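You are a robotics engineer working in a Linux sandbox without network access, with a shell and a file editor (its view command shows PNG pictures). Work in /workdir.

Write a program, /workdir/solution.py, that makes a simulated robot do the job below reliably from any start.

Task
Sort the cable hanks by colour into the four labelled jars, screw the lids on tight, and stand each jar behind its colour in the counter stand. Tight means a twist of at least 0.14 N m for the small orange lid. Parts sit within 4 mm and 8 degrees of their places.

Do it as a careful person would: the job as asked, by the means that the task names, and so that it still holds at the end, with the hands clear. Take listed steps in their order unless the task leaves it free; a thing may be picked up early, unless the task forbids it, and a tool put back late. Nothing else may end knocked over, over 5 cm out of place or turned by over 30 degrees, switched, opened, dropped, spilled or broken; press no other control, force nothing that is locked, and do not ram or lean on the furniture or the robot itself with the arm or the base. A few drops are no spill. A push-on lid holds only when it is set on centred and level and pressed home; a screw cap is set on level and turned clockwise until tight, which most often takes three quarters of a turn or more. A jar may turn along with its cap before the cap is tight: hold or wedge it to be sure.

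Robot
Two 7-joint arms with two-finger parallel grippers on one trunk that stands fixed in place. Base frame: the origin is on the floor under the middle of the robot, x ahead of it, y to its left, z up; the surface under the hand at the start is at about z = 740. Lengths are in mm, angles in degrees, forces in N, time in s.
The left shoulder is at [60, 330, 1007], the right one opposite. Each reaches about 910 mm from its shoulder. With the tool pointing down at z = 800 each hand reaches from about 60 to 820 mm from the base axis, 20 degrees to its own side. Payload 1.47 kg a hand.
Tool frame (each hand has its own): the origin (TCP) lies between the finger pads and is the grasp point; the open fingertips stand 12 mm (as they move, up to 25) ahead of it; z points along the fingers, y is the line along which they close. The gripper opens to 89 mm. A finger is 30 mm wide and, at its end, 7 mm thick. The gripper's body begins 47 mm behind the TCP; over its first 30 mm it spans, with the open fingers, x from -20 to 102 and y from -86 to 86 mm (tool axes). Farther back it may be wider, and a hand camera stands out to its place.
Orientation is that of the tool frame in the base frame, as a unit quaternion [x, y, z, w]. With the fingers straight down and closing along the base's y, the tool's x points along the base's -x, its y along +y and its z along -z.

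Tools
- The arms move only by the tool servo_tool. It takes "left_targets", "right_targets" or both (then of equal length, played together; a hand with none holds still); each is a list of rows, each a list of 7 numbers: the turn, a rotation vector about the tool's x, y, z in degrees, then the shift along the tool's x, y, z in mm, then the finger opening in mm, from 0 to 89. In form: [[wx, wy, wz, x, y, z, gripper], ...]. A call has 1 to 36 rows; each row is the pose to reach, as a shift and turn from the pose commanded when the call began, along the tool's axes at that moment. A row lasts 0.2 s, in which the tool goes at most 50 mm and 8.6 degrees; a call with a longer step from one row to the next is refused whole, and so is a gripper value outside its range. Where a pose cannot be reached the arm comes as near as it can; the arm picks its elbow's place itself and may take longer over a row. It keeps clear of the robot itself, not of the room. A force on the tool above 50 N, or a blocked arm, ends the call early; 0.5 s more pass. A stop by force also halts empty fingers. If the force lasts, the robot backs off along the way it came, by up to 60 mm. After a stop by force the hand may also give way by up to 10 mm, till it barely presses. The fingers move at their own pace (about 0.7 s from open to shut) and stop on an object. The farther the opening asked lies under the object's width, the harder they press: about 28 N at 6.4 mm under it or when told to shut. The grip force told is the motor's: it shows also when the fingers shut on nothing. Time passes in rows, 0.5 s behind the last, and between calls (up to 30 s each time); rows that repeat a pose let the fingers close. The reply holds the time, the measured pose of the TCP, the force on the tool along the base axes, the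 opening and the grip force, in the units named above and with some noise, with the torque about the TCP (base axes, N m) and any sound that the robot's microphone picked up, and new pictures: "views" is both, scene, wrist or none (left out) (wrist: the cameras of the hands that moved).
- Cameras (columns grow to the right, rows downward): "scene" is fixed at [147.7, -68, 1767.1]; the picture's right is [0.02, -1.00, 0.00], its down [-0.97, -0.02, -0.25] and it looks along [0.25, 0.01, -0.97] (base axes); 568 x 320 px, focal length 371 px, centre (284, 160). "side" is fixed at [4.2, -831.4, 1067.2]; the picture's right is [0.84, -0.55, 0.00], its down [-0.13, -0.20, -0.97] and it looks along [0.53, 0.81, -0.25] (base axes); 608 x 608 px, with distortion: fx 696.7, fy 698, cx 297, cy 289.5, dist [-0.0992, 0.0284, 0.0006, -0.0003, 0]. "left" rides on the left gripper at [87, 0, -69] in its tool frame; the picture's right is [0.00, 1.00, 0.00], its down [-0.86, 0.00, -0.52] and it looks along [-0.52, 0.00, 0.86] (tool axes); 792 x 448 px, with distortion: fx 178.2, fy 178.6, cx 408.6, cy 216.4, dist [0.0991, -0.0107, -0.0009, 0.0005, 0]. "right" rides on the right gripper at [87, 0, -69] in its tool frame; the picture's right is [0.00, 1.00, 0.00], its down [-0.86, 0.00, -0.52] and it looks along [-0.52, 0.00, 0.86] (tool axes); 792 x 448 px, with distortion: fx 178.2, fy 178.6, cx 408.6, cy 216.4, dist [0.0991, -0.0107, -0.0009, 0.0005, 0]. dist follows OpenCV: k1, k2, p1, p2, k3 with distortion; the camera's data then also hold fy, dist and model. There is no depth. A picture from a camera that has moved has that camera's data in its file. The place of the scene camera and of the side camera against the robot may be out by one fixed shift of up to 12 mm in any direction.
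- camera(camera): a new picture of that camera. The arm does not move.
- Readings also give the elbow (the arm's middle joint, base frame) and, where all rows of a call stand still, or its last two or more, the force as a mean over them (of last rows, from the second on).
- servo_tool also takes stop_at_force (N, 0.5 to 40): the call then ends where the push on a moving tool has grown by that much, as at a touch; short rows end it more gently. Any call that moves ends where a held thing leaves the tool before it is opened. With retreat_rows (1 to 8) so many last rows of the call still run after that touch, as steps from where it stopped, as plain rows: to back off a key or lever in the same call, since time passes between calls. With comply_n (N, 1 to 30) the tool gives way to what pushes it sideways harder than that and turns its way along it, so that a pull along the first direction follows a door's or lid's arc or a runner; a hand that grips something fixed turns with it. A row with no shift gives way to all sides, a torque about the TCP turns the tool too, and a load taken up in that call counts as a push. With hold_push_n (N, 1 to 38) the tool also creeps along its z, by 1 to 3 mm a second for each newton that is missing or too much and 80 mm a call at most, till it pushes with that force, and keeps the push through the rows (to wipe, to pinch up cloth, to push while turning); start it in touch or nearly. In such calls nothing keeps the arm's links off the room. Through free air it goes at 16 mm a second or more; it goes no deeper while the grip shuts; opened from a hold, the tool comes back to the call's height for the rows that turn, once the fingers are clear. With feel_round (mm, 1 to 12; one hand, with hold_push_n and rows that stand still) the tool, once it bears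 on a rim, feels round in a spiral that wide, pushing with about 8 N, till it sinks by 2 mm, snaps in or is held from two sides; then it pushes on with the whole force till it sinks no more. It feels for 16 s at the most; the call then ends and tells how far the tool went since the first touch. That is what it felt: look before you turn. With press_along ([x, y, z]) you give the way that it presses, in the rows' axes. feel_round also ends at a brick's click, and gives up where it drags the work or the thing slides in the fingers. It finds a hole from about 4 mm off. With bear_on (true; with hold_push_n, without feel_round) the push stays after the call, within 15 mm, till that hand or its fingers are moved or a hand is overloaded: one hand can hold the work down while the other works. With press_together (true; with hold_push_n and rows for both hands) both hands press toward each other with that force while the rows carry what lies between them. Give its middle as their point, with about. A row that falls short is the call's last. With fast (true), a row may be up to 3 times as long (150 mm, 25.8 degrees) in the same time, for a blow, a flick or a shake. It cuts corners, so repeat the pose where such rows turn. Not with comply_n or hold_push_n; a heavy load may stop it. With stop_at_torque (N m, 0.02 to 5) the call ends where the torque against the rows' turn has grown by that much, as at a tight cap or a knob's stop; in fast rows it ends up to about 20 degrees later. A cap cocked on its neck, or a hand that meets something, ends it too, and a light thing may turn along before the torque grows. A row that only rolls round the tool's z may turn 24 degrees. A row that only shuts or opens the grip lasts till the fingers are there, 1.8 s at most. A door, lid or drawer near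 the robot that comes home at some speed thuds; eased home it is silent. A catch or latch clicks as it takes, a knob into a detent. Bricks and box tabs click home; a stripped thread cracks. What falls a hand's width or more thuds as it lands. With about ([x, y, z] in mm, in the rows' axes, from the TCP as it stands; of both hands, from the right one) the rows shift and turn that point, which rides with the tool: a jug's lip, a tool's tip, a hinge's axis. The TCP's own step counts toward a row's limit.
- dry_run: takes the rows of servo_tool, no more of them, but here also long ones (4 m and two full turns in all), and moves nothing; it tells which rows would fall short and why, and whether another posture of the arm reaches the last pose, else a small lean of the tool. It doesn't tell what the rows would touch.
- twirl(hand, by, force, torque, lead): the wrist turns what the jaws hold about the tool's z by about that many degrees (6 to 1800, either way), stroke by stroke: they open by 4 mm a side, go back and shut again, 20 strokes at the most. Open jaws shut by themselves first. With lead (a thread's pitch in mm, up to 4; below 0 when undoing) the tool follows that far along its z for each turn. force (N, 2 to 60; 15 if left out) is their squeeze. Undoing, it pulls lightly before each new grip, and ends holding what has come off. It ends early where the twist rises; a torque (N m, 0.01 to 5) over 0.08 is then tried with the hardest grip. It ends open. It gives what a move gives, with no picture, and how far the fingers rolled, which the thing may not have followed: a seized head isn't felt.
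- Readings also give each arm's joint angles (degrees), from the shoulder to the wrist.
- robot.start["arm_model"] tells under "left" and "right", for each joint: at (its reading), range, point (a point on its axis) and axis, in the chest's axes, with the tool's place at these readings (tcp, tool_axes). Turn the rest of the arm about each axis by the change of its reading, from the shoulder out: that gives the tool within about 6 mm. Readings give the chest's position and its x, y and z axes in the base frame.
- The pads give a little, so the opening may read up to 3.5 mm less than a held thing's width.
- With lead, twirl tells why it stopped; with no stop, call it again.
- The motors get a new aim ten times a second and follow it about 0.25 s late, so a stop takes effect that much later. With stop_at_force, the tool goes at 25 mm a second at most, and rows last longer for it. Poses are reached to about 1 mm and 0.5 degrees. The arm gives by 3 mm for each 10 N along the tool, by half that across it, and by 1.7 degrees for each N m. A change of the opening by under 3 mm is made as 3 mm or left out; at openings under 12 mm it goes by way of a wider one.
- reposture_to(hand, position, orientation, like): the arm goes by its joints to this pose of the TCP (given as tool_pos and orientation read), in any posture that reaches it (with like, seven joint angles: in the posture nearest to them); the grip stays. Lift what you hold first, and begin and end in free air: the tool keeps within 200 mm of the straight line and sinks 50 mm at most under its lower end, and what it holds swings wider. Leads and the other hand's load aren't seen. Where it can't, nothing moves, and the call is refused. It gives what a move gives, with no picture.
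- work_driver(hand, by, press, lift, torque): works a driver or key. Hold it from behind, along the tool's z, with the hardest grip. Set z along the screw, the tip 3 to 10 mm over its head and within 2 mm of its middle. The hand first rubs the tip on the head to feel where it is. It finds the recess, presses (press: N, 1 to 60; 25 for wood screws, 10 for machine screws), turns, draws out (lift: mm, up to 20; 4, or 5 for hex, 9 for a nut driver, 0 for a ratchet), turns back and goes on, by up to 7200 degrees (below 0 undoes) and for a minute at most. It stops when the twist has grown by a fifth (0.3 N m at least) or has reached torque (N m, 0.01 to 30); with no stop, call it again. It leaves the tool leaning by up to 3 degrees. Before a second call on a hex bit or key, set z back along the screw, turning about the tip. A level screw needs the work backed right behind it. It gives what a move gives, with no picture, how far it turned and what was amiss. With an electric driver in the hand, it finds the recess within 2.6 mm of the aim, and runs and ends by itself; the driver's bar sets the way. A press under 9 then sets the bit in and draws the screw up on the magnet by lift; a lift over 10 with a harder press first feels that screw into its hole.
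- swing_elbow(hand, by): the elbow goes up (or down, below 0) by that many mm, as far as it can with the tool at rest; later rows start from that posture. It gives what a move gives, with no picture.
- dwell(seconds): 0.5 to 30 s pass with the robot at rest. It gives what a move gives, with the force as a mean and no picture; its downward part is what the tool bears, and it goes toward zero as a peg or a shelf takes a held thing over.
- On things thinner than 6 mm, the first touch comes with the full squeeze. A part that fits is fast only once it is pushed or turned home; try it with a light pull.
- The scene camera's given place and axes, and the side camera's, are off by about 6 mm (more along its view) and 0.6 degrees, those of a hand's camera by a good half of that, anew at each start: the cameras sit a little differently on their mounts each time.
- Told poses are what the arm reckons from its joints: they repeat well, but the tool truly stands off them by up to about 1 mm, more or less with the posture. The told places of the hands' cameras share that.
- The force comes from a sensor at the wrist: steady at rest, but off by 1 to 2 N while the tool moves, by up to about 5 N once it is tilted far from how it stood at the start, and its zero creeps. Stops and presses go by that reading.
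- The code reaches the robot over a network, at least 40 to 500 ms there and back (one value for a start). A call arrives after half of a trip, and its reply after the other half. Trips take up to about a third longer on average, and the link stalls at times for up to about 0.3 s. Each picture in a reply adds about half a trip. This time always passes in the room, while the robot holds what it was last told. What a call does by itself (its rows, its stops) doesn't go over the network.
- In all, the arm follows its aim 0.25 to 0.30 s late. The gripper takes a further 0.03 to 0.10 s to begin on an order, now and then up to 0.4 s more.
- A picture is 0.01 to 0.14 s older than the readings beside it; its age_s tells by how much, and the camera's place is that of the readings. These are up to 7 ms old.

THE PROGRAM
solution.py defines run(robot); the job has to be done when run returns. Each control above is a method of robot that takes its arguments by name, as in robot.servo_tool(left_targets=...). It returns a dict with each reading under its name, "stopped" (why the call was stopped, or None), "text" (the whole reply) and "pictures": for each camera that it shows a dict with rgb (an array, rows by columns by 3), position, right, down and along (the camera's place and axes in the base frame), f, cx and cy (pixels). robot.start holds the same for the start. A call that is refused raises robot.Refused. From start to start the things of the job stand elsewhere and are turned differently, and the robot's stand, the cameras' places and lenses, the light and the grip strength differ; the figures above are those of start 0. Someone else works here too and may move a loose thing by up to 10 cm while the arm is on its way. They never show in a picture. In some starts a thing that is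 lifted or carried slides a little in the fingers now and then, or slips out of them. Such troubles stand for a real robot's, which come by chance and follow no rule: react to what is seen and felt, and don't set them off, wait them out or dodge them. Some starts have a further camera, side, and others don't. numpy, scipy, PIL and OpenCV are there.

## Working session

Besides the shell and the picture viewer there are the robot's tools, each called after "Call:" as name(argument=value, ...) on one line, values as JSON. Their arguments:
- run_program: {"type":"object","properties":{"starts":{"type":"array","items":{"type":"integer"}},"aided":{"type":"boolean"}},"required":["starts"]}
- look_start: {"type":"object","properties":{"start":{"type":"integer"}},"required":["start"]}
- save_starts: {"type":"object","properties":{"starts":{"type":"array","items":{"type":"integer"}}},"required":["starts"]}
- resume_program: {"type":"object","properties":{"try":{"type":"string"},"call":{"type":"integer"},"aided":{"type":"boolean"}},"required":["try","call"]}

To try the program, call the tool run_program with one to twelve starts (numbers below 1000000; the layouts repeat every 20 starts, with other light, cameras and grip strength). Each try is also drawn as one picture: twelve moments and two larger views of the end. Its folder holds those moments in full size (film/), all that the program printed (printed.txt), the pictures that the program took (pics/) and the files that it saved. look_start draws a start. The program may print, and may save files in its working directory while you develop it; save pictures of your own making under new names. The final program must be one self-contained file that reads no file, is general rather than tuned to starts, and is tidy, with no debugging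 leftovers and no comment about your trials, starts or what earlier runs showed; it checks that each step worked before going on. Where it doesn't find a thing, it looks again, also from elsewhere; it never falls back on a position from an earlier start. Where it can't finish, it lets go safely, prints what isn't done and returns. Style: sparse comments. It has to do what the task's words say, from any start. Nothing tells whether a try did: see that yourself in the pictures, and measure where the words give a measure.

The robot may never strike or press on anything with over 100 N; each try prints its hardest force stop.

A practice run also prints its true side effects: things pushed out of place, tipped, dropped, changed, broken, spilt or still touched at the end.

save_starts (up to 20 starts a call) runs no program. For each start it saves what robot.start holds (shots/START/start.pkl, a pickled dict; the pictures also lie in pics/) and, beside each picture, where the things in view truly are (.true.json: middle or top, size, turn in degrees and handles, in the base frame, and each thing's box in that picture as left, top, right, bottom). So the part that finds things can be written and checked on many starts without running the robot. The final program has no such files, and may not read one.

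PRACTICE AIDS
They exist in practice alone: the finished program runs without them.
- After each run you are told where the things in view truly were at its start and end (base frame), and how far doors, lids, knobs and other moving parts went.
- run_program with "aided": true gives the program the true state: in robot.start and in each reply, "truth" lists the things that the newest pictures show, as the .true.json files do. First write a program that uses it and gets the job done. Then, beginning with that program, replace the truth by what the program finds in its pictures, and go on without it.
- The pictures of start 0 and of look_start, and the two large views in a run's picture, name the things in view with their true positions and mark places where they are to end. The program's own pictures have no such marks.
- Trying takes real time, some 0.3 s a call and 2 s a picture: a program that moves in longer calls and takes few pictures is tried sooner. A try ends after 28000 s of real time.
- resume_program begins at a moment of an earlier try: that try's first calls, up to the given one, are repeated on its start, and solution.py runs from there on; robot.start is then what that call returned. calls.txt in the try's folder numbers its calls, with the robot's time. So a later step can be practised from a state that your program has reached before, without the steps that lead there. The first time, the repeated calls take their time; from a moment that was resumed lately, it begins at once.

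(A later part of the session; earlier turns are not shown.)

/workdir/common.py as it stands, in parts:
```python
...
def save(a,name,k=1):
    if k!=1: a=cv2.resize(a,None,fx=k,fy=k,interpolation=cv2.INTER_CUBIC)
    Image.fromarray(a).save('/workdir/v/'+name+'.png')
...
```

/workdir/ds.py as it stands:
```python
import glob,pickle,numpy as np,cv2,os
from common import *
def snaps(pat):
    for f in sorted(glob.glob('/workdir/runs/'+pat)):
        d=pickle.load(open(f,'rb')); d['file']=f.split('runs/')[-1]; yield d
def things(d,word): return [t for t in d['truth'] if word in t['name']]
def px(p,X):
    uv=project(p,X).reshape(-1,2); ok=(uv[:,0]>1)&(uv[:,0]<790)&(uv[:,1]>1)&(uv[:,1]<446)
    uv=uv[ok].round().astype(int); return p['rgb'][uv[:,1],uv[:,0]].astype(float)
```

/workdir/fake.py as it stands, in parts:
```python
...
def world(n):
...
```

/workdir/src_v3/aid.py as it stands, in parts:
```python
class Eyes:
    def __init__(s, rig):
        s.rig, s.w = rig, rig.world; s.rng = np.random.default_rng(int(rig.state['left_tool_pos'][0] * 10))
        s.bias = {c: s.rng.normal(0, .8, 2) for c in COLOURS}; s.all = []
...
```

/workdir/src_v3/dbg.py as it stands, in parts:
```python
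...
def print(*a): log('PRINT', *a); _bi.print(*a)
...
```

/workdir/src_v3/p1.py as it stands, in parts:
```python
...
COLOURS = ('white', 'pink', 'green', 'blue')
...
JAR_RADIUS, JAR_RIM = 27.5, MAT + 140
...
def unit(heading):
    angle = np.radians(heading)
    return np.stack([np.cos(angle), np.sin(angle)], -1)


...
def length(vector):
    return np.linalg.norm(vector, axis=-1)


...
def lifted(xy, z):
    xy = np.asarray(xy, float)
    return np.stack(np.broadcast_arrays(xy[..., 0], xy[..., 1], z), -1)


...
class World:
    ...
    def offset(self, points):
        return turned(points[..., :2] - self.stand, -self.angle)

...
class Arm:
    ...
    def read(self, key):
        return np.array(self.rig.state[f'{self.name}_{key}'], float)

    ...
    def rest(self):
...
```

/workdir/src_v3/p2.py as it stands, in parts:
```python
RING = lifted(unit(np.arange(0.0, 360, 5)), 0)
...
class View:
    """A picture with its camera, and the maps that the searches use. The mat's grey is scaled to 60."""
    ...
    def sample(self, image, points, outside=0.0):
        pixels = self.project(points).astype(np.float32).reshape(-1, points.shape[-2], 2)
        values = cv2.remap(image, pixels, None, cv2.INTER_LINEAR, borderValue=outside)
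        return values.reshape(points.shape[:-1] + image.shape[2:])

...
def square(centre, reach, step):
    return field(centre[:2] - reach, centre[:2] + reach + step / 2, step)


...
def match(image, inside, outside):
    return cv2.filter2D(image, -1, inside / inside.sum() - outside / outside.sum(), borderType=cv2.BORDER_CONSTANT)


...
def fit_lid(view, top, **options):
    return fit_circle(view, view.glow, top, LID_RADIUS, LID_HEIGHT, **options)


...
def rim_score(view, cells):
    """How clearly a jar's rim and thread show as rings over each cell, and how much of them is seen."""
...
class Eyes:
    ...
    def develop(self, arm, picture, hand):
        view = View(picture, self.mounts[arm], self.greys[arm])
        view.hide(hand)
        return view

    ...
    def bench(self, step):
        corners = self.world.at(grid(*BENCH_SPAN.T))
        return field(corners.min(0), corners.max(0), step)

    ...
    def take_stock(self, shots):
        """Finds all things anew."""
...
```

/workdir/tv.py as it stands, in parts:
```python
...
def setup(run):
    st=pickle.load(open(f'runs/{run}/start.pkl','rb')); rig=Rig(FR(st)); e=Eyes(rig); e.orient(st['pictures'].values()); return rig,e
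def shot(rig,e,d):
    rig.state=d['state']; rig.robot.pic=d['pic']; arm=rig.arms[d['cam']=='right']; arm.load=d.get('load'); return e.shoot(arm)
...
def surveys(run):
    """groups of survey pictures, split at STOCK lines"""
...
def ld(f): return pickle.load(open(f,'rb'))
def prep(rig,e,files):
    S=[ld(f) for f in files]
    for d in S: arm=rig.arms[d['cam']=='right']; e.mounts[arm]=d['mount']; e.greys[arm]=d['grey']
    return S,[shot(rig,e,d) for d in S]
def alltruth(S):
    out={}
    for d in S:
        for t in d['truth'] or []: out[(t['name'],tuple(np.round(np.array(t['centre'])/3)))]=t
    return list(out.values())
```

```bash
cd /workdir; cat sheet.py; cat tv.py | head -80; cat k19.py; for s in 302 305 307; do echo == $s; grep -nE "PRINT|INJECT|pick_lid.*PIC|PIC pick_lid|SEE lid" runs/017_start$s/log.txt | cut -c1-150 | head -50; done
```

```text
import sys,pickle,numpy as np,cv2
from common import save
def sheet(files,name,cols=2,k=1):
    ims=[]
    for f in files:
        d=pickle.load(open(f,'rb')); im=d['pic']['rgb'].copy()
        cv2.putText(im,f.split('runs/')[-1],(4,14),0,.45,(255,255,0))
        ims.append(im)
    while len(ims)%cols: ims.append(ims[0]*0)
    save(np.vstack([np.hstack(ims[i:i+cols]) for i in range(0,len(ims),cols)]),name,k)
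if __name__=='__main__': sheet(sys.argv[2:],sys.argv[1])
from ds import *
import time,sys
exec(open('src/p1.py').read()+open('src/p2.py').read())
np.set_printoptions(precision=1,suppress=True,linewidth=220)
def trueC(n):
    T=truth(n%20); return np.mean([t['centre'][:2] for t in T if 'hank' in t['name']],0)+[136,0]
class FR:
    class Refused(Exception): pass
    def __init__(s,st): s.start=st
    def camera(s,camera): return dict(pictures={camera:s.pic})
def setup(run):
    st=pickle.load(open(f'runs/{run}/start.pkl','rb')); rig=Rig(FR(st)); e=Eyes(rig); e.orient(st['pictures'].values()); return rig,e
def shot(rig,e,d):
    rig.state=d['state']; rig.robot.pic=d['pic']; arm=rig.arms[d['cam']=='right']; arm.load=d.get('load'); return e.shoot(arm)
def report(w,T):
    def near(word,p): return min([t for t in T if word in t['name']] or [dict(centre=[0,0,0],yaw=0,name='none none')],key=lambda t:length(np.array(t['centre'][:2])-p[:2]))
    print('  jars',*[(c[0]+('!!'+near('jar',j.xy)['name'] if c not in near('jar',j.xy)['name'] else '')+str(j.xy-near('jar',j.xy)['centre'][:2])+('' if j.lid is None else 'L%.0f'%j.lid[2])) if j.xy is not None else c+' MISSING' for c,j in w.jars.items()],'lids',*[l-near('lid',l)['centre']-(0,0,8) for l in w.lids])
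    print('  hanks',len(w.hanks),*[h.colour[0]+('' if h.colour in near('hank',h.xy)['name'] else '!!')+str(h.xy-near('hank',h.xy)['centre'][:2])+'%.0f'%(wrap(2*(h.heading-near('hank',h.xy)['yaw']))/2) for h in w.hanks])
def surveys(run):
    """groups of survey pictures, split at STOCK lines"""
    import re,glob
    G=[];cur=[]
    for l in open(f'runs/{run}/log.txt'):
        m=re.match(r'(\d+) t\S+ PIC (\S+) (\w)',l)
        if m and 'survey' in m[2]: cur.append(glob.glob(f'runs/{run}/{int(m[1]):03d}_*.pkl')[0])
        elif l.startswith('PRINT'): cur=[]
        elif 'STOCK' in l: G.append(cur); cur=[]
    return G
def ld(f): return pickle.load(open(f,'rb'))
def prep(rig,e,files):
    S=[ld(f) for f in files]
    for d in S: arm=rig.arms[d['cam']=='right']; e.mounts[arm]=d['mount']; e.greys[arm]=d['grey']
    return S,[shot(rig,e,d) for d in S]
def alltruth(S):
    out={}
    for d in S:
        for t in d['truth'] or []: out[(t['name'],tuple(np.round(np.array(t['centre'])/3)))]=t
    return list(out.values())
from tv import *
import glob
# full first survey (calibration included) and later surveys
for run in sys.argv[1:]:
    rig,e=setup(run); G=surveys(run); print(run)
    for i,g in enumerate(G[:6]):
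        S=[ld(f) for f in g]; shots=[shot(rig,e,d) for d in S]
        e.take_stock(shots); print('  stand',e.world.stand-trueC(int(run[-3:])),'%.1f'%e.world.angle,{c:h[1] for c,h in e.world.holes.items()},[j.placed for j in e.world.jars.values()]); report(e.world,alltruth(S))
== 302
55:INJECT hank 10
58:PRINT Setback: something slipped out of the right hand.
164:PRINT Setback: the green jar cannot be moved out of the way.
190:PRINT Setback: the green jar cannot be moved out of the way.
257:PRINT Setback: the green jar cannot be moved out of the way.
283:PRINT Setback: the green jar cannot be moved out of the way.
355:INJECT jar 4
360:PRINT Setback: something slipped out of the left hand.
481:344 t0.0 PIC pick_lid-see_lid r
482:   SEE lid [379.4 -49.6 761.7] axis [0.8 -0.4] err [1.2 0.5 -2.3] true tilt 0
499:INJECT lid 2
502:PRINT Setback: something slipped out of the right hand.
536:383 t0.0 PIC pick_lid-see_lid r
537:   SEE lid [373.4 -310.1 760.3] axis [-0.2 -0.4] err [0.5 -0.0 -3.7] true tilt 0
559:   SEE lid [415.4 -166.9 937.1] axis [0.8 -0.9] err [1.3 -0.8 -2.9] true tilt 2
581:   SEE lid [415.7 -165.0 892.7] axis [-0.4 0.4] err [0.8 -0.1 -3.3] true tilt 0
631:454 t0.0 PIC pick_lid-see_lid l
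632:   SEE lid [368.3 231.3 761.4] axis [-0.2 -0.4] err [-0.7 0.4 -2.6] true tilt 0
653:   SEE lid [435.3 310.8 940.3] axis [-0.0 -0.9] err [0.3 -1.0 -2.7] true tilt 0
674:   SEE lid [434.1 309.7 892.4] axis [-0.5 0.2] err [0.2 -1.4 -3.6] true tilt 0
721:524 t0.0 PIC pick_lid-see_lid r
722:   SEE lid [379.3 40.8 761.4] axis [0.5 -0.7] err [1.2 0.9 -2.6] true tilt 0
739:INJECT lid 1
742:PRINT Setback: something slipped out of the right hand.
776:563 t0.0 PIC pick_lid-see_lid r
777:   SEE lid [426.0 -379.5 753.4] axis [-1.3 0.2] err [0.1 -0.6 -2.6] true tilt 180
798:   SEE lid [518.4 -113.2 936.3] axis [-0.6 0.1] err [-0.5 -0.2 -2.7] true tilt 180
902:PRINT Setback: what the right hand holds does not go into its place.
974:   SEE lid [519.1 -113.8 938.7] axis [-0.1 1.3] err [0.1 -1.0 -2.3] true tilt 179
1078:PRINT Setback: what the right hand holds does not go into its place.
1149:818 t0.0 PIC pick_lid-see_lid l
1150:   SEE lid [378.0 130.5 761.7] axis [1.2 -0.4] err [-0.2 0.6 -2.3] true tilt 0
1167:   SEE lid [513.6 134.9 939.1] axis [0.5 -0.5] err [79.6 -176.0 48.1] true tilt 0
1180:   SEE lid [513.6 134.4 892.4] axis [-0.4 0.2] err [135.6 4.3 128.4] true tilt 0
1235:896 t0.0 PIC pick_lid-see_lid r
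1236:   SEE lid [423.5 -379.8 753.4] axis [-1.1 0.6] err [0.6 0.1 -4.6] true tilt 180
1265:   SEE lid [514.1 -14.6 936.5] axis [-0.2 0.4] err [1.1 -0.6 -2.5] true tilt 180
1367:PRINT Setback: what the right hand holds does not go into its place.
1413:PRINT Setback: something slipped out of the right hand.
1463:1049 t0.0 PIC pick_lid-see_lid r
1464:   SEE lid [462.1 -217.5 766.5] axis [0.4 -11.1] err [-0.9 1.0 -3.4] true tilt 12
1483:1061 t0.0 PIC pick_lid-see_lid r
1484:   SEE lid [395.8 85.6 760.7] axis [1.5 0.5] err [1.6 0.5 -3.3] true tilt 0
1506:   SEE lid [514.0 -15.2 937.6] axis [-0.5 -0.5] err [1.1 -0.2 -3.4] true tilt 1
1535:   SEE lid [513.2 -15.0 892.3] axis [-0.9 0.5] err [1.3 -0.1 -3.7] true tilt 0
1618:   SEE lid [598.5 122.1 939.7] axis [-2.7 0.6] err [-0.1 -0.9 -1.3] true tilt 1
1689:   SEE lid [598.8 -29.2 937.8] axis [0.6 -2.1] err [0.7 -0.9 -2.2] true tilt 1
1785:   SEE lid [596.7 199.8 939.1] axis [-0.5 0.4] err [-1.3 0.7 -2.9] true tilt 0
1820:   SEE lid [599.9 47.7 940.2] axis [-0.2 -1.4] err [-0.0 -0.1 -2.8] true tilt 0
== 305
138:INJECT hank 13
142:PRINT Setback: something slipped out of the left hand.
313:PRINT Setback: a jar is missing.
339:PRINT Setback: a jar is missing.
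386:260 t0.0 PIC pick_lid-see_lid l
388:   SEE lid [390.7 24.9 761.0] axis [0.6 0.6] err [-15.3 6.8 -3.0] true tilt 0
389:PRINT Setback: the lid has moved.
415:PRINT Setback: a jar is missing.
462:321 t0.0 PIC pick_lid-see_lid l
463:   SEE lid [377.5 120.2 761.0] axis [1.2 -0.2] err [-0.7 0.2 -3.0] true tilt 0
481:PRINT Setback: something slipped out of the left hand.
527:PRINT Setback: a jar is missing.
570:PRINT Setback: a jar is missing.
616:449 t0.0 PIC pick_lid-see_lid l
617:   SEE lid [468.7 303.0 767.4] axis [0.2 0.1] err [-1.3 -0.1 -3.6] true tilt 0
634:PRINT Setback: something slipped out of the left hand.
641:PRINT Not done: the lid of the white jar is not tight.
642:PRINT Not done: the white jar is not in the stand.
643:PRINT Not done: the lid of the pink jar is not tight.
644:PRINT Not done: the pink jar is not in the stand.
645:PRINT Not done: the lid of the green jar is not tight.
646:PRINT Not done: the green jar is not in the stand.
647:PRINT Not done: the lid of the blue jar is not tight.
648:PRINT Not done: the blue jar is not in the stand.
== 307
181:INJECT hank 5
184:PRINT Setback: something slipped out of the left hand.
263:172 t0.0 PIC pick_lid-see_lid l
264:   SEE lid [428.0 -69.5 762.0] axis [0.7 0.6] err [-0.1 0.4 -2.0] true tilt 0
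287:   SEE lid [570.8 79.5 939.6] axis [0.8 -1.4] err [-0.3 -0.3 -2.4] true tilt 1
307:   SEE lid [572.6 78.9 893.5] axis [-0.6 -0.4] err [-0.4 -0.0 -2.5] true tilt 0
352:240 t0.0 PIC pick_lid-see_lid r
353:   SEE lid [428.2 -159.8 761.3] axis [-0.3 -0.3] err [0.2 0.3 -2.7] true tilt 0
374:   SEE lid [520.8 -15.4 938.9] axis [0.7 0.2] err [0.7 -0.4 -4.1] true tilt 0
392:   SEE lid [519.0 -15.0 891.9] axis [-0.1 0.4] err [1.0 -0.0 -4.1] true tilt 0
435:307 t0.0 PIC pick_lid-see_lid r
436:   SEE lid [428.4 -249.6 761.4] axis [-0.5 0.6] err [0.5 0.3 -2.6] true tilt 0
457:   SEE lid [525.1 -230.2 928.6] axis [-0.7 0.8] err [0.2 -1.3 -3.4] true tilt 0
469:   SEE lid [524.7 -229.8 892.1] axis [-0.7 -0.4] err [0.8 -0.7 -3.9] true tilt 0
532:381 t0.0 PIC pick_lid-see_lid r
533:   SEE lid [429.0 21.0 761.3] axis [-0.3 -0.2] err [1.0 1.0 -2.7] true tilt 0
547:INJECT lid 4
550:PRINT Setback: something slipped out of the right hand.
584:420 t0.0 PIC pick_lid-see_lid r
585:   SEE lid [430.0 -448.6 766.9] axis [-1.3 9.2] err [0.1 0.1 -2.0] true tilt 169
606:   SEE lid [462.0 -314.4 935.7] axis [-6.9 6.4] err [-1.1 -1.3 -4.2] true tilt 169
610:   SEE lid [461.7 -315.0 938.1] axis [-3.7 7.5] err [-0.8 -1.1 -3.9] true tilt 172
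716:PRINT Setback: what the right hand holds does not go into its place.
743:INJECT lid 5
746:PRINT Setback: something slipped out of the right hand.
794:567 t0.0 PIC pick_lid-see_lid r
795:   SEE lid [507.1 -544.1 756.6] axis [-0.4 -7.4] err [0.2 -1.1 -3.3] true tilt 172
816:   SEE lid [462.4 -316.6 935.6] axis [-2.9 -5.0] err [-0.2 -0.9 -3.4] true tilt 173
820:   SEE lid [460.7 -316.1 936.6] axis [0.1 -3.6] err [-0.3 -0.6 -3.4] true tilt 175
923:PRINT Setback: what the right hand holds does not go into its place.
983:695 t0.0 PIC pick_lid-see_lid r
984:   SEE lid [505.7 -545.0 753.5] axis [-1.3 0.3] err [-0.2 -0.0 -2.5] true tilt 180
1005:   SEE lid [464.5 -315.9 932.1] axis [0.1 0.4] err [0.4 -1.0 -2.9] true tilt 179
1109:PRINT Setback: what the right hand holds does not go into its place.
1168:822 t0.0 PIC pick_lid-see_lid r
1169:   SEE lid [507.1 -548.6 753.2] axis [-1.7 -0.8] err [0.3 -0.5 -2.8] true tilt 180
1185:PRINT Setback: something slipped out of the right hand.
1192:PRINT Not done: the lid of the white jar is not tight.
1193:PRINT Not done: the white jar is not in the stand.
1194:PRINT Not done: the pink jar is not in the stand.
1195:PRINT Not done: the green jar is not in the stand.
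1196:PRINT Not done: the blue jar is not in the stand.
```

```bash
cd /workdir; cat common.py; cat > k22.py <<'E'
from tv import *
import glob
from common import save
fs=['017_start302/563','017_start302/896','017_start302/1049','017_start302/524','017_start307/420','017_start307/567','017_start307/695','017_start307/381','017_start305/449','017_start305/321','017_start307/822','017_start302/1061']
ims=[]
for f in fs:
    d=ld(glob.glob(f'runs/{f}_*.pkl')[0]); im=d['pic']['rgb'][130:330,300:520].copy()
    t=min([t for t in d['truth'] if 'lid' in t['name']],key=lambda t:length(np.array(t['centre'])-d['state'][d['cam']+'_tool_pos']))
    cv2.putText(im,f[-7:]+' %d'%t['tilt'],(4,14),0,.45,(255,255,0)); ims.append(im)
save(np.vstack([np.hstack(ims[i:i+4]) for i in range(0,12,4)]),'inv',2)
E
python3 k22.py
```

```text
import pickle, json, numpy as np, cv2
from PIL import Image
def load(s):
    return pickle.load(open(f'/workdir/shots/{s}/start.pkl','rb'))
def truth(s):
    out={}
    import glob
    for f in glob.glob(f'/workdir/shots/{s}/pics/*.true.json'):
        for t in json.load(open(f))['things']:
            out[(t['name'],tuple(t['centre']))]=t
    return list(out.values())
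def save(a,name,k=1):
    if k!=1: a=cv2.resize(a,None,fx=k,fy=k,interpolation=cv2.INTER_CUBIC)
    Image.fromarray(a).save('/workdir/v/'+name+'.png')
from scipy.spatial.transform import Rotation as Rot
def project(p,X):
    X=np.asarray(X,float)-p['position']
    z=X@p['along']; x=X@p['right']/z; y=X@p['down']/z
    if 'dist' in p:
        k1,k2,p1,p2,k3=p['dist']; r=x*x+y*y; f=1+r*(k1+r*(k2+r*k3))
        x,y=x*f+2*p1*x*y+p2*(r+2*x*x),y*f+p1*(r+2*y*y)+2*p2*x*y
    return np.stack([p['cx']+p['f']*x,p['cy']+p.get('fy',p['f'])*y],-1)
def rect(p,O,U,V,ur,vr,s=0.5):
    u=np.arange(ur[0],ur[1],s); v=np.arange(vr[0],vr[1],s)
    X=np.array(O)+u[None,:,None]*np.array(U)+v[:,None,None]*np.array(V)
    uv=project(p,X).astype(np.float32)
    return cv2.remap(p['rgb'],uv[...,0],uv[...,1],cv2.INTER_CUBIC)
def grid(im,ur,vr,s=0.5,step=20):
    im=im.copy(); o=im.copy()
    for u in range(int(np.ceil(ur[0]/step))*step,int(ur[1]),step):
        x=int((u-ur[0])/s); cv2.line(o,(x,0),(x,im.shape[0]),(255,255,0) if u else (255,0,0),1)
    for v in range(int(np.ceil(vr[0]/step))*step,int(vr[1]),step):
        y=int((v-vr[0])/s); cv2.line(o,(0,y),(im.shape[1],y),(255,255,0) if v else (255,0,0),1)
    im=cv2.addWeighted(im,.7,o,.3,0)
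    for u in range(int(np.ceil(ur[0]/step))*step,int(ur[1]),step):
        cv2.putText(im,str(u),(int((u-ur[0])/s)+1,10),0,.33,(0,255,255))
    for v in range(int(np.ceil(vr[0]/step))*step,int(vr[1]),step):
        cv2.putText(im,str(v),(0,int((v-vr[0])/s)-1),0,.33,(0,255,255))
    return imTraceback (most recent call last):
  File "/workdir/k22.py", line 8, in <module>
    t=min([t for t in d['truth'] if 'lid' in t['name']],key=lambda t:length(np.array(t['centre'])-d['state'][d['cam']+'_tool_pos']))
ValueError: min() iterable argument is empty
```

View /workdir/v/inv.png

```text
The path /workdir/v/inv.png does not exist. Please provide a valid path.
```

```bash
cd /workdir; sed -i "s/if 'lid' in t\['name'\]\],key/if 'lid' in t['name']] or [dict(centre=[0,0,0],tilt=-1)],key/" k22.py; python3 k22.py
```

```text
(no output)
```

View /workdir/v/inv.png

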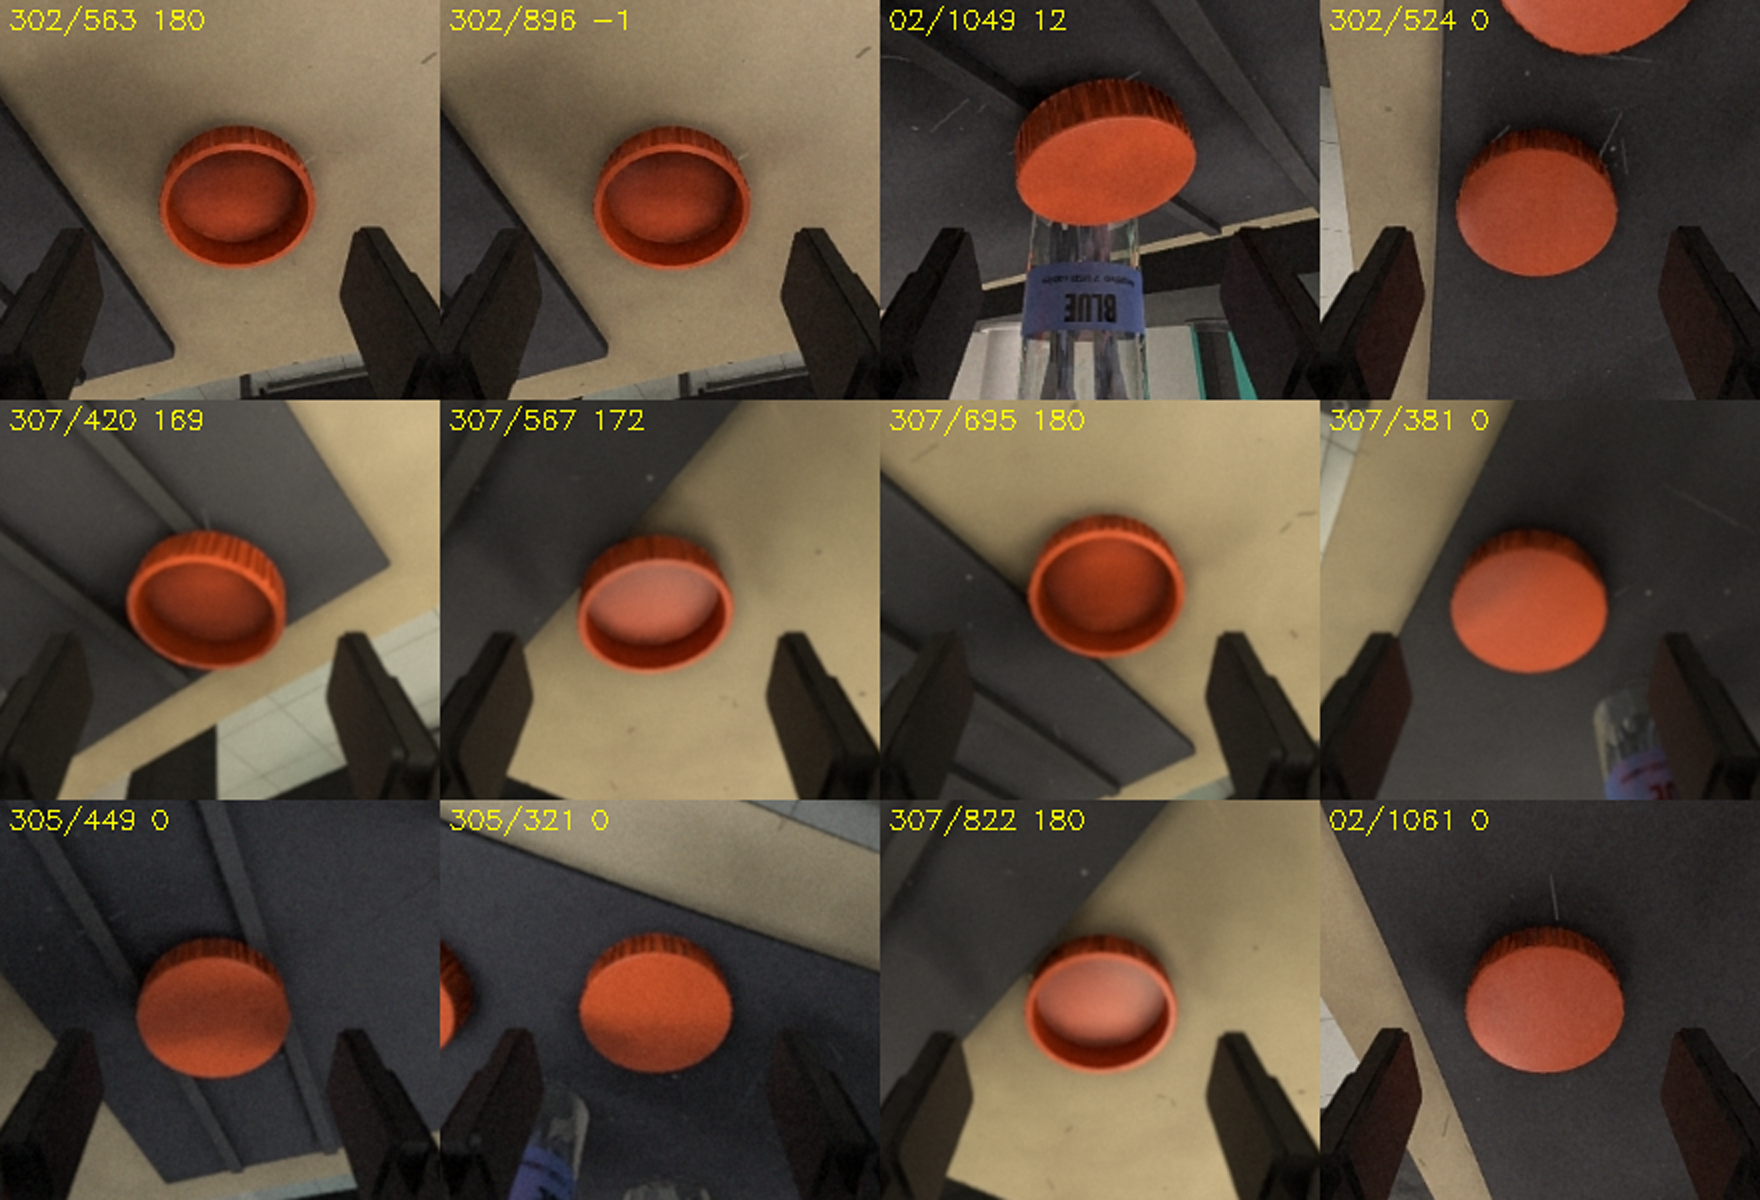

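```bash
cd /workdir; cat > k23.py <<'E'
from tv import *
import glob,re
def hollow(view,top,axis):
    frame=Rotation.align_vectors([axis],[(0,0,1)])[0]
    ring=frame.apply(RING); ring=ring[ring@(view.position-top)<0.0]
    red=view.sample(view.red,top+np.arange(19,30.)[:,None,None]*ring)
    return np.median(red[2:6].min(0)/red[7:].max(0))
R=[]
for run in sorted(glob.glob('runs/01[2-7]_*')):
    run=run[5:]
    try: L=open(f'runs/{run}/log.txt').read().split('\n')
    except: continue
    rig=None
    for i,l in enumerate(L):
        m=re.match(r'(\d+) t\S+ PIC (pick_lid|take_lid)-see_lid (\w)',l)
        if not m: continue
        s=[x for x in L[i+1:i+6] if 'SEE lid' in x]
        if not s: continue
        top=np.array(re.search(r'SEE lid \[(.*?)\]',s[0])[1].split(),float); tilt=float(s[0].split()[-1])
        d=ld(glob.glob(f'runs/{run}/{int(m[1]):03d}_*.pkl')[0])
        v=View(d['pic'],d['mount'],d['grey']); top,axis,share=fit_lid(v,top,spread=(5,5),reach=12)
        R.append((hollow(v,top,axis),tilt,share,run,m[1]))
R.sort()
for r in R[:14]: print('%.2f tilt %d share %.2f'%r[:3],*r[3:])
print(len(R),np.percentile([r[0] for r in R if r[1]<90],[0,5,50,100])*100)
E
python3 k23.py
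```

```text
0.48 tilt 180 share 0.79 017_start307 822
0.51 tilt 172 share 0.97 017_start307 567
0.52 tilt 180 share 0.99 017_start302 896
0.56 tilt 180 share 0.94 017_start307 695
0.56 tilt 180 share 0.96 017_start302 563
0.64 tilt 169 share 0.96 017_start307 420
0.95 tilt 0 share 0.88 016_start288 307
0.96 tilt 0 share 0.93 016_start296 276
0.97 tilt 0 share 0.81 016_start282 280
0.97 tilt 0 share 0.97 016_start297 217
0.97 tilt 0 share 0.85 016_start284 383
0.97 tilt 0 share 0.96 016_start283 241
0.97 tilt 0 share 0.96 016_start282 361
0.98 tilt 0 share 0.99 016_start282 213
159 [ 94.9  97.6 100.5 103.2]
```

```bash
cd /workdir; cat > k24.py <<'E'
from tv import *
import glob,re
for run in sys.argv[1:]:
    rig,e=setup(run); G=surveys(run); print(run)
    e.take_stock([shot(rig,e,ld(f)) for f in G[0]])
    for i,g in enumerate(G[1:]):
        if len(g)!=8: continue
        S,shots=prep(rig,e,g); views=[e.develop(*s) for s in shots]; T=alltruth(S)
        cells=e.bench(1); total,weights=np.zeros(cells.shape[:2]),np.zeros(cells.shape[:2]); per=[]
        for view in views:
            slope = length(cells - view.position[:2]) / (view.position[2] - JAR_RIM)
            score,count=rim_score(view,cells); w=np.exp(-slope**2)*count**2*(slope<1.8)
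            total+=w*score; weights+=w; per.append((score,count,slope))
        sc=total/np.maximum(weights,.5); rest=sc.copy(); out=[]
        for n in COLOURS:
            ts=[t for t in T if n+' labelled' in t['name']]
            if not ts: continue
            p=np.array(ts[-1]['centre'][:2]); m=length(cells-p)<3; rest[length(cells-p)<50]=0
            k=np.unravel_index(np.where(m,sc,-1).argmax(),sc.shape)
            out.append(f"{n[0]}{e.world.offset(p)} {sc[k]:.2f} w{weights[k]:.2f}")
            if sc[k]<.25: out.append(' '.join(f'({s[k]:.2f} {c[k]:.1f} {sl[k]:.1f})' for s,c,sl in per if c[k]>.2 and sl[k]<1.8))
        print(i,*out,'rest %.2f'%rest.max())
        if i>3: break
E
python3 k24.py 017_start305 017_start308 017_start313 2>&1 | cut -c1-330
```

```text
017_start305
0 w[ -75.  -194.8] 0.33 w2.78 p[-75.6 195.2] 0.31 w2.76 g[-112.2  -98.9] 0.28 w3.27 b[-130.5  100.1] 0.31 w3.04 rest 0.11
1 w[-224.9 -254. ] 0.12 w1.30 (0.11 0.6 0.4) (0.08 1.0 1.0) (0.15 1.0 0.7) p[-74.6 195.2] 0.32 w2.78 g[-105.3  -24.8] 0.29 w2.97 b[-130.5  100.1] 0.30 w3.16 rest 0.10
2 w[-224.9 -254. ] 0.13 w1.26 (0.12 0.6 0.4) (0.12 1.0 1.0) (0.14 1.0 0.7) p[-74.6 195.2] 0.32 w2.83 g[-105.3  -24.8] 0.29 w2.98 b[-130.5  100.1] 0.31 w3.01 rest 0.10
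4 w[-224.9 -254. ] 0.12 w1.29 (0.11 0.6 0.4) (0.10 1.0 1.0) (0.14 1.0 0.7) p[-74.6 195.2] 0.33 w3.03 g[-105.3  -24.8] 0.28 w2.96 b[-130.5  100.1] 0.31 w3.46 rest 0.09
017_start308
0 w[ -89.4 -180.8] 0.35 w3.27 p[-75.4 195.3] 0.35 w3.15 g[-129.6  -99.9] 0.37 w2.91 b[-121.1   91.1] 0.32 w3.53 rest 0.11
2 w[ -89.4 -180.8] 0.33 w3.27 p[-75.4 195.3] 0.35 w3.03 g[-129.6  -99.9] 0.34 w2.96 b[-226.2 -250.2] 0.16 w1.20 (0.11 0.7 0.5) (0.03 0.7 1.1) (0.22 1.0 0.6) rest 0.09
7 w[ -90.4 -175.8] 0.32 w3.31 p[-80.5 212.2] 0.42 w2.41 g[-129.6  -99.9] 0.34 w2.96 b[-226.2 -250.2] 0.16 w1.20 (0.14 0.7 0.5) (0.05 0.7 1.1) (0.20 1.0 0.6) rest 0.10
017_start313
0 w[ -94.3 -205.9] 0.38 w2.69 p[-75.3 195.1] 0.29 w3.14 g[-130.3  -99.9] 0.38 w2.92 b[-130.3  100.1] 0.30 w3.56 rest 0.10
1 w[-106.3    1.1] 0.18 w2.43 (0.15 1.0 0.9) (0.15 0.5 0.3) (0.22 1.0 0.8) (0.11 1.0 0.9) (0.15 0.5 0.3) (0.25 1.0 0.7) p[-75.3 195.1] 0.29 w3.13 g[-130.3  -99.9] 0.38 w3.49 b[-130.3  100.1] 0.29 w3.56 rest 0.10
5 w[-106.3    1.1] 0.17 w2.47 (0.16 1.0 0.9) (0.17 0.5 0.3) (0.15 1.0 0.8) (0.09 1.0 0.9) (0.17 0.6 0.3) (0.25 1.0 0.7) p[-75.3 195.1] 0.32 w2.77 g[-130.3  -99.9] 0.33 w3.48 b[-130.3  100.1] 0.29 w3.28 rest 0.11
```

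```bash
cd /workdir; cat > k25.py <<'E'
from tv import *
from common import save
rows=[]
for run,gi,n in (('017_start305',2,'white'),('017_start308',3,'blue'),('017_start313',2,'white')):
    rig,e=setup(run); G=surveys(run)
    S,shots=prep(rig,e,G[gi]); views=[e.develop(*s) for s in shots]; T=alltruth(S)
    t=[t for t in T if n+' labelled' in t['name']][-1]; print(t['centre'],t['tilt'])
    p=np.array(t['centre'][:2]); ims=[]
    for v in sorted(views,key=lambda v:length(v.position[:2]-p))[:5]:
        pts=lifted(square(p,60,.4),JAR_RIM); im=v.sample(v.picture['rgb'],pts)
        im=(im*(0.5+0.5*v.sample(v.seen,pts))[...,None]).astype(np.uint8)
        for a in unit(np.arange(0,360,30)): cv2.circle(im,tuple(np.round(150+a*30/.4).astype(int)),1,(255,255,0),-1)
        ims.append(im)
    rows.append(np.hstack(ims))
save(np.vstack(rows),'rims')
E
python3 k25.py
```

```text
[373.0, -269.0, 818.0] 0
[321.0, -215.0, 818.0] 0
[392.0, -14.0, 818.0] 0
```

View /workdir/v/rims.png

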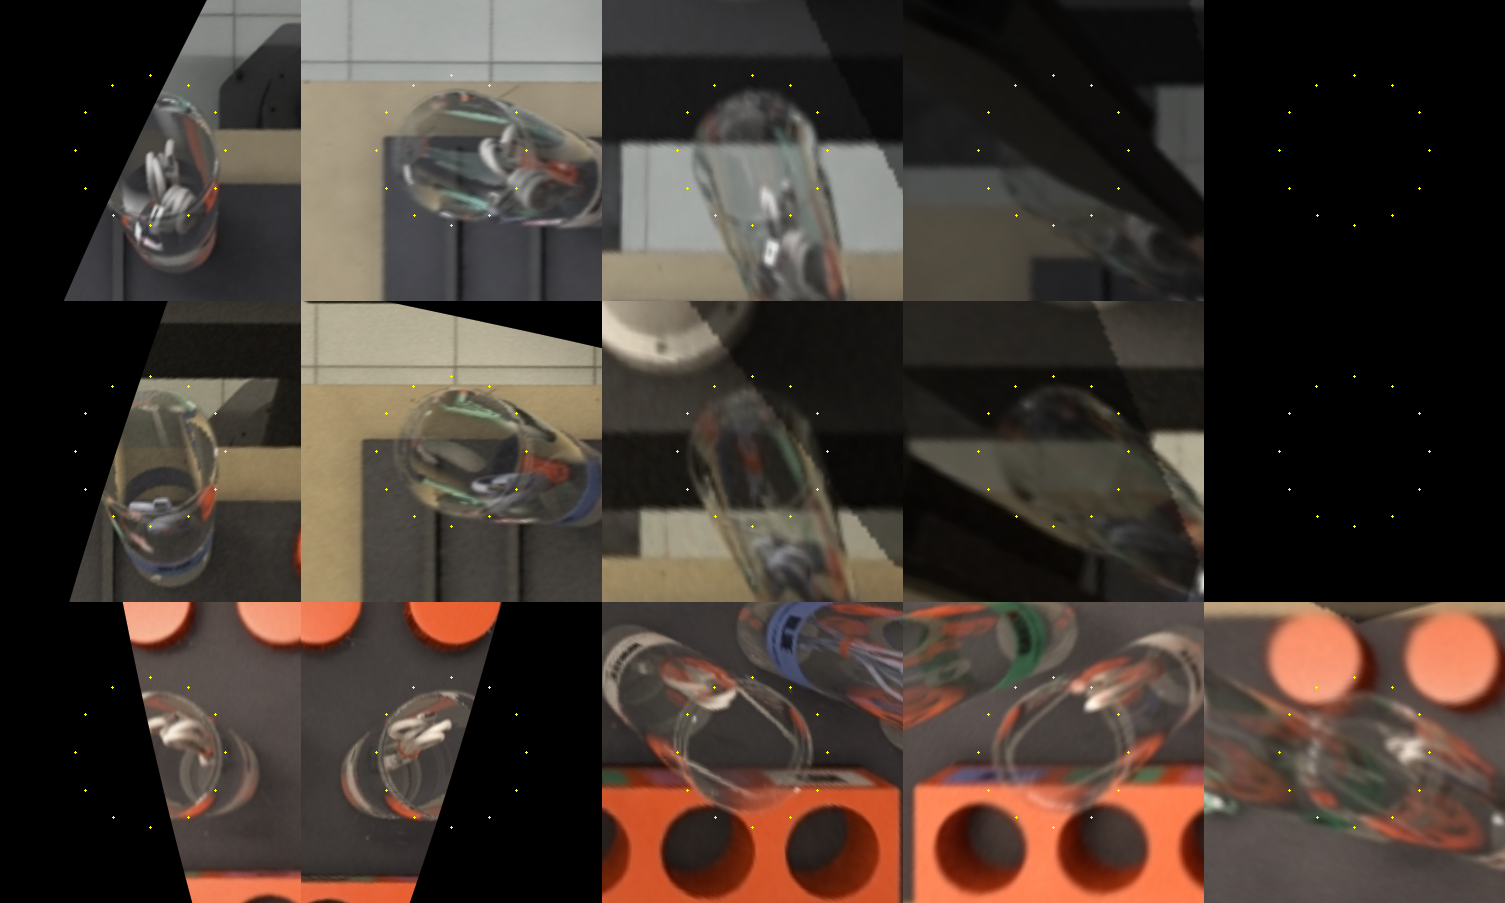

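```bash
cd /workdir; cat sub.py; cat t5.py; cat t6.py; cat fake.py
```

```text
def sub(f,*pairs):
    s=open(f).read()
    for a,b in pairs:
        assert s.count(a)==1,(f,a,s.count(a)); s=s.replace(a,b)
    open(f,'w').write(s)
"""offline planning test with a kinematic stand-in"""
import sys,time
from common import load,truth
exec(open('src/p1.py').read()+open('src/p2.py').read()+open('src/p3.py').read())
class FR:
    class Refused(Exception): pass
    def __init__(s,n): s.start=load(n)
def setq(arm,q):
    t,R,P,A=arm.chain(np.array([q]))
    st=arm.rig.state; st[arm.name+'_joint angles']=q; st[arm.name+'_tool_pos']=t[0]; st[arm.name+'_orientation']=Rotation.from_matrix(R[0]).as_quat()
def fgo(arm,*path,opening=None,**k):
    if opening is not None: arm.opening=opening
    q=arm.read('joint angles')[None]; p=arm.pose; n=0
    for g in path:
        c=g-p; m=int(max(length(c[:3])/45,length(c[3:])/7.5))+1
        for x in np.linspace(p,g,m+1)[1:]: q=arm.follow(q,x[None])[0]
        p=g; n+=m
    setq(arm,q[0]); arm.rig.t+=n*.2+.8
    if length(arm.pose[:3]-p[:3])>8: raise FellShort('short')
def funwind(arm):
    q0=arm.read('joint angles'); q1=arm.rest_joints(); Q=np.linspace(q0,q1,25); t,R,P,A=arm.chain(Q); w=arm.rig.world
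    L=arm.links(P); H=t[:,None]+hand_outline(70)@R.transpose(0,2,1)
    g=min((w.clearance(L,w.posts())-arm.LINK_RADII).min(),w.clearance(H,w.posts()).min()); o=arm.other.spheres(False)
    ga=(length(L[:,:,None]-o)).min()
    if g<10 or ga<200 or t[:,2].min()<min(t[0,2],t[-1,2])-45: EV.append('UNW(%d,%d,%d)'%(g,ga,t[:,2].min()))
    setq(arm,q1); arm.rig.t+=3.5; arm.rig.unw+=1
Arm.go=fgo; Arm.unwind=funwind
def fing(arm,o): arm.opening=o; arm.rig.t+=1.3; return 55.
Arm.fingers=fing
def fgrasp(self,arm,pose,widths,thing):
    arm.go(pose); arm.rig.t+=3; arm.opening=0; arm.load=Load(thing,pose.copy()); EV.append(arm.name[0]+('%d'%pose[4] if pose[4] not in (0,-35) else ''))
    disturb(self,thing)
def disturb(job,thing): pass
Job.grasp=fgrasp
def fscrew(self,arm,jar,start):
    arm.go(start); arm.go(start-(0,0,0,90,0)); arm.rig.t+=55; jar.tight=True; jar.lid=lifted(jar.xy,891); EV.append('cap:'+jar.colour[0]+str(self.world.offset(jar.xy).round()))
Job.screw=fscrew
Job.insert=lambda self,arm,pose,edge,depth,stride: arm.go(at_height(pose,pose[2]-depth))
Job.level_load=lambda self,arm,pose,h: at_height(pose,h+(7 if h<20 else -6))
os=Job.shift_jar
def sh(self,jar,spot): os(self,jar,spot); EV.append('SHIFT')
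Job.shift_jar=sh
ol=Job.lane
def fl(self,j,t,l):
    r=ol(self,j,t,l)
    if r[1]>60: EV.append('HIGH')
    return r
Job.lane=fl
Eyes.shoot=lambda s,a: EV.append('%d'%a.pose[3]) if V else None
Eyes.take_stock=lambda s,x: None
opd=Job.put_down
def pd(self,arm,pose):
    th=arm.load.thing; opd(self,arm,pose); EV.append('PUT')
    if th=='lid' and sys._getframe(1).f_code.co_name!='free_lid': self.world.lids.append(lifted(pose[:2],764.))
    if isinstance(th,Hank): self.world.hanks.append(th)
Job.put_down=pd
Eyes.see_hank=lambda s,a,h: None
Eyes.see_lid=lambda s,a,t: (t,np.array([0,0,1.]))
Eyes.see_jar=lambda s,a,j: None
def make(n):
    j=Job(FR(n)); rig=j.rig; rig.t=0; rig.unw=0; w=rig.world; T=truth(n)
    w.hanks=[Hank(t['name'].split()[0],np.array(t['centre'][:2]),t['yaw']) for t in T if 'hank' in t['name']]
    w.lids=[np.array(t['centre'])+(0,0,8) for t in T if 'lid' in t['name']]
    for t in T:
        if 'jar' in t['name']: w.jars[t['name'].split()[0]].xy=np.array(t['centre'][:2])
    w.stand=np.mean([h.xy for h in w.hanks],0)+[136,0]
    w.holes={c:HOLES[i] for i,c in enumerate(COLOURS)}
    j.find_bench=lambda: [a.unwind() for a in rig.arms]
    return j
V=0
ob=Job.best_hold
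def bh(self,jar,h,spots):
    r=ob(self,jar,h,spots)
    if len(spots)==1 and np.isfinite(r[0]): B.append(r[0])
    return r
Job.best_hold=bh
op=Job.prepare_hold
def ph(self,pairs):
    B.clear()
    try: return op(self,pairs)
    finally: EV.append('(%.1f)'%max(B,default=-99))
Job.prepare_hold=ph
B=[]
if __name__=='__main__':
  for n in map(int,sys.argv[1:]):
    EV=[]; j=make(n); t0=time.time(); j.run(); j.report()
    print(n,j.world.stand,round(j.rig.t),j.rig.unw,round(time.time()-t0),*EV,flush=True)
"""offline planning with disturbances"""
from t5 import *
import t5
def free(w,xy,r,but):
    o=w.offset(xy)
    return -295<o[0]<60 and abs(o[1])<500 and w.clearance(lifted(xy,MAT)[None],w.posts(but))[0]>r+3
def move(w,g,xy,r,lo=30,hi=100):
    while 1:
        p=xy+g.uniform(lo,hi)*unit(g.uniform(0,360))
        if free(w,p,r,xy): return p
for seed in range(int(sys.argv[1]),int(sys.argv[2])):
    g=np.random.default_rng(seed); n=int(g.integers(20)); t5.EV=EV=[]; j=make(n); w=j.world; kind=sys.argv[3][seed%len(sys.argv[3])]
    if kind=='l':
        l=w.lids[g.integers(4)]; l[:2]=move(w,g,l[:2],29.5); note=w.offset(l)
    if kind=='j':
        a=w.jars[COLOURS[g.integers(4)]]; a.xy=move(w,g,a.xy,29.5); note=w.offset(a.xy)
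    if kind=='h':
        h=w.hanks[g.integers(8)]
        while 1:
            p=w.at((g.uniform(-280,40),g.uniform(-420,420))); hd=g.uniform(0,180)
            if all(free(w,p+s*unit(hd),12,h.xy) for s in (-44,-22,0,22,44)): break
        h.xy,h.heading=p,hd; note=np.r_[w.offset(p),hd]
    if kind=='d':
        k=[int(g.integers(4))]; note=np.zeros(2); oc=j.cap_jar
        def cap():
            if k[0]==0:
                l=w.lids[0]; l[:2]=move(w,g,l[:2],29.5,0,450); note[:]=w.offset(l)
            k[0]-=1; oc()
        j.cap_jar=cap
    import io,contextlib; out=io.StringIO(); t0=time.time()
    with contextlib.redirect_stdout(out): j.run(); j.report()
    o=out.getvalue(); bad='Not done' in o
    print('FAIL' if bad else 'ok',seed,n,kind,note.round(),round(j.rig.t),round(time.time()-t0),o.count('Setback'),*([sorted(set(l for l in o.split('\n') if 'Setb' in l)),*EV] if bad else []),flush=True)
"""kinematic stand-in for planning tests"""
import sys,time
from common import load,truth
exec(open('/workdir/src/p1.py').read())
class FR:
    class Refused(Exception): pass
    def __init__(s,n): s.start=load(n)
def setq(arm,q):
    t,R,P,A=arm.chain(np.array([q]))
    st=arm.rig.state; st[arm.name+'_joint angles']=q; st[arm.name+'_tool_pos']=t[0]; st[arm.name+'_orientation']=Rotation.from_matrix(R[0]).as_quat()
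def fgo(arm,*path,opening=None,**k):
    q=arm.read('joint angles')[None]; p=arm.pose; n=0
    for g in path:
        c=g-p; m=int(max(length(c[:3])/45,length(c[3:])/7.5))+1
        for x in np.linspace(p,g,m+1)[1:]: q=arm.follow(q,x[None])[0]
        p=g; n+=m
    setq(arm,q[0]); arm.rig.t+=n*.2+.8
def funwind(arm):
    setq(arm,arm.follow(np.array([HOME_JOINTS],float),arm.rest_pose()[None],25)[0][0]); arm.rig.t+=4; arm.rig.unw+=1
Arm.go=fgo; Arm.unwind=funwind
def world(n):
    rig=Rig(FR(n)); rig.t=0; rig.unw=0; w=rig.world; T=truth(n)
    w.hanks=[Hank(t['name'].split()[0],np.array(t['centre']),t['yaw']) for t in T if 'hank' in t['name']]
    w.lids=[np.array(t['centre'][:2]) for t in T if 'lid' in t['name']]
    w.jars={t['name'].split()[0]:np.array(t['centre'][:2]) for t in T if 'jar' in t['name']}
    w.stand=np.mean([h.centre[:2] for h in w.hanks],0)+[136,0]
    w.holes={c:w.stand+[0,114-76*i] for i,c in enumerate(COLOURS)}
    for a in rig.arms: a.unwind()
    return rig
```

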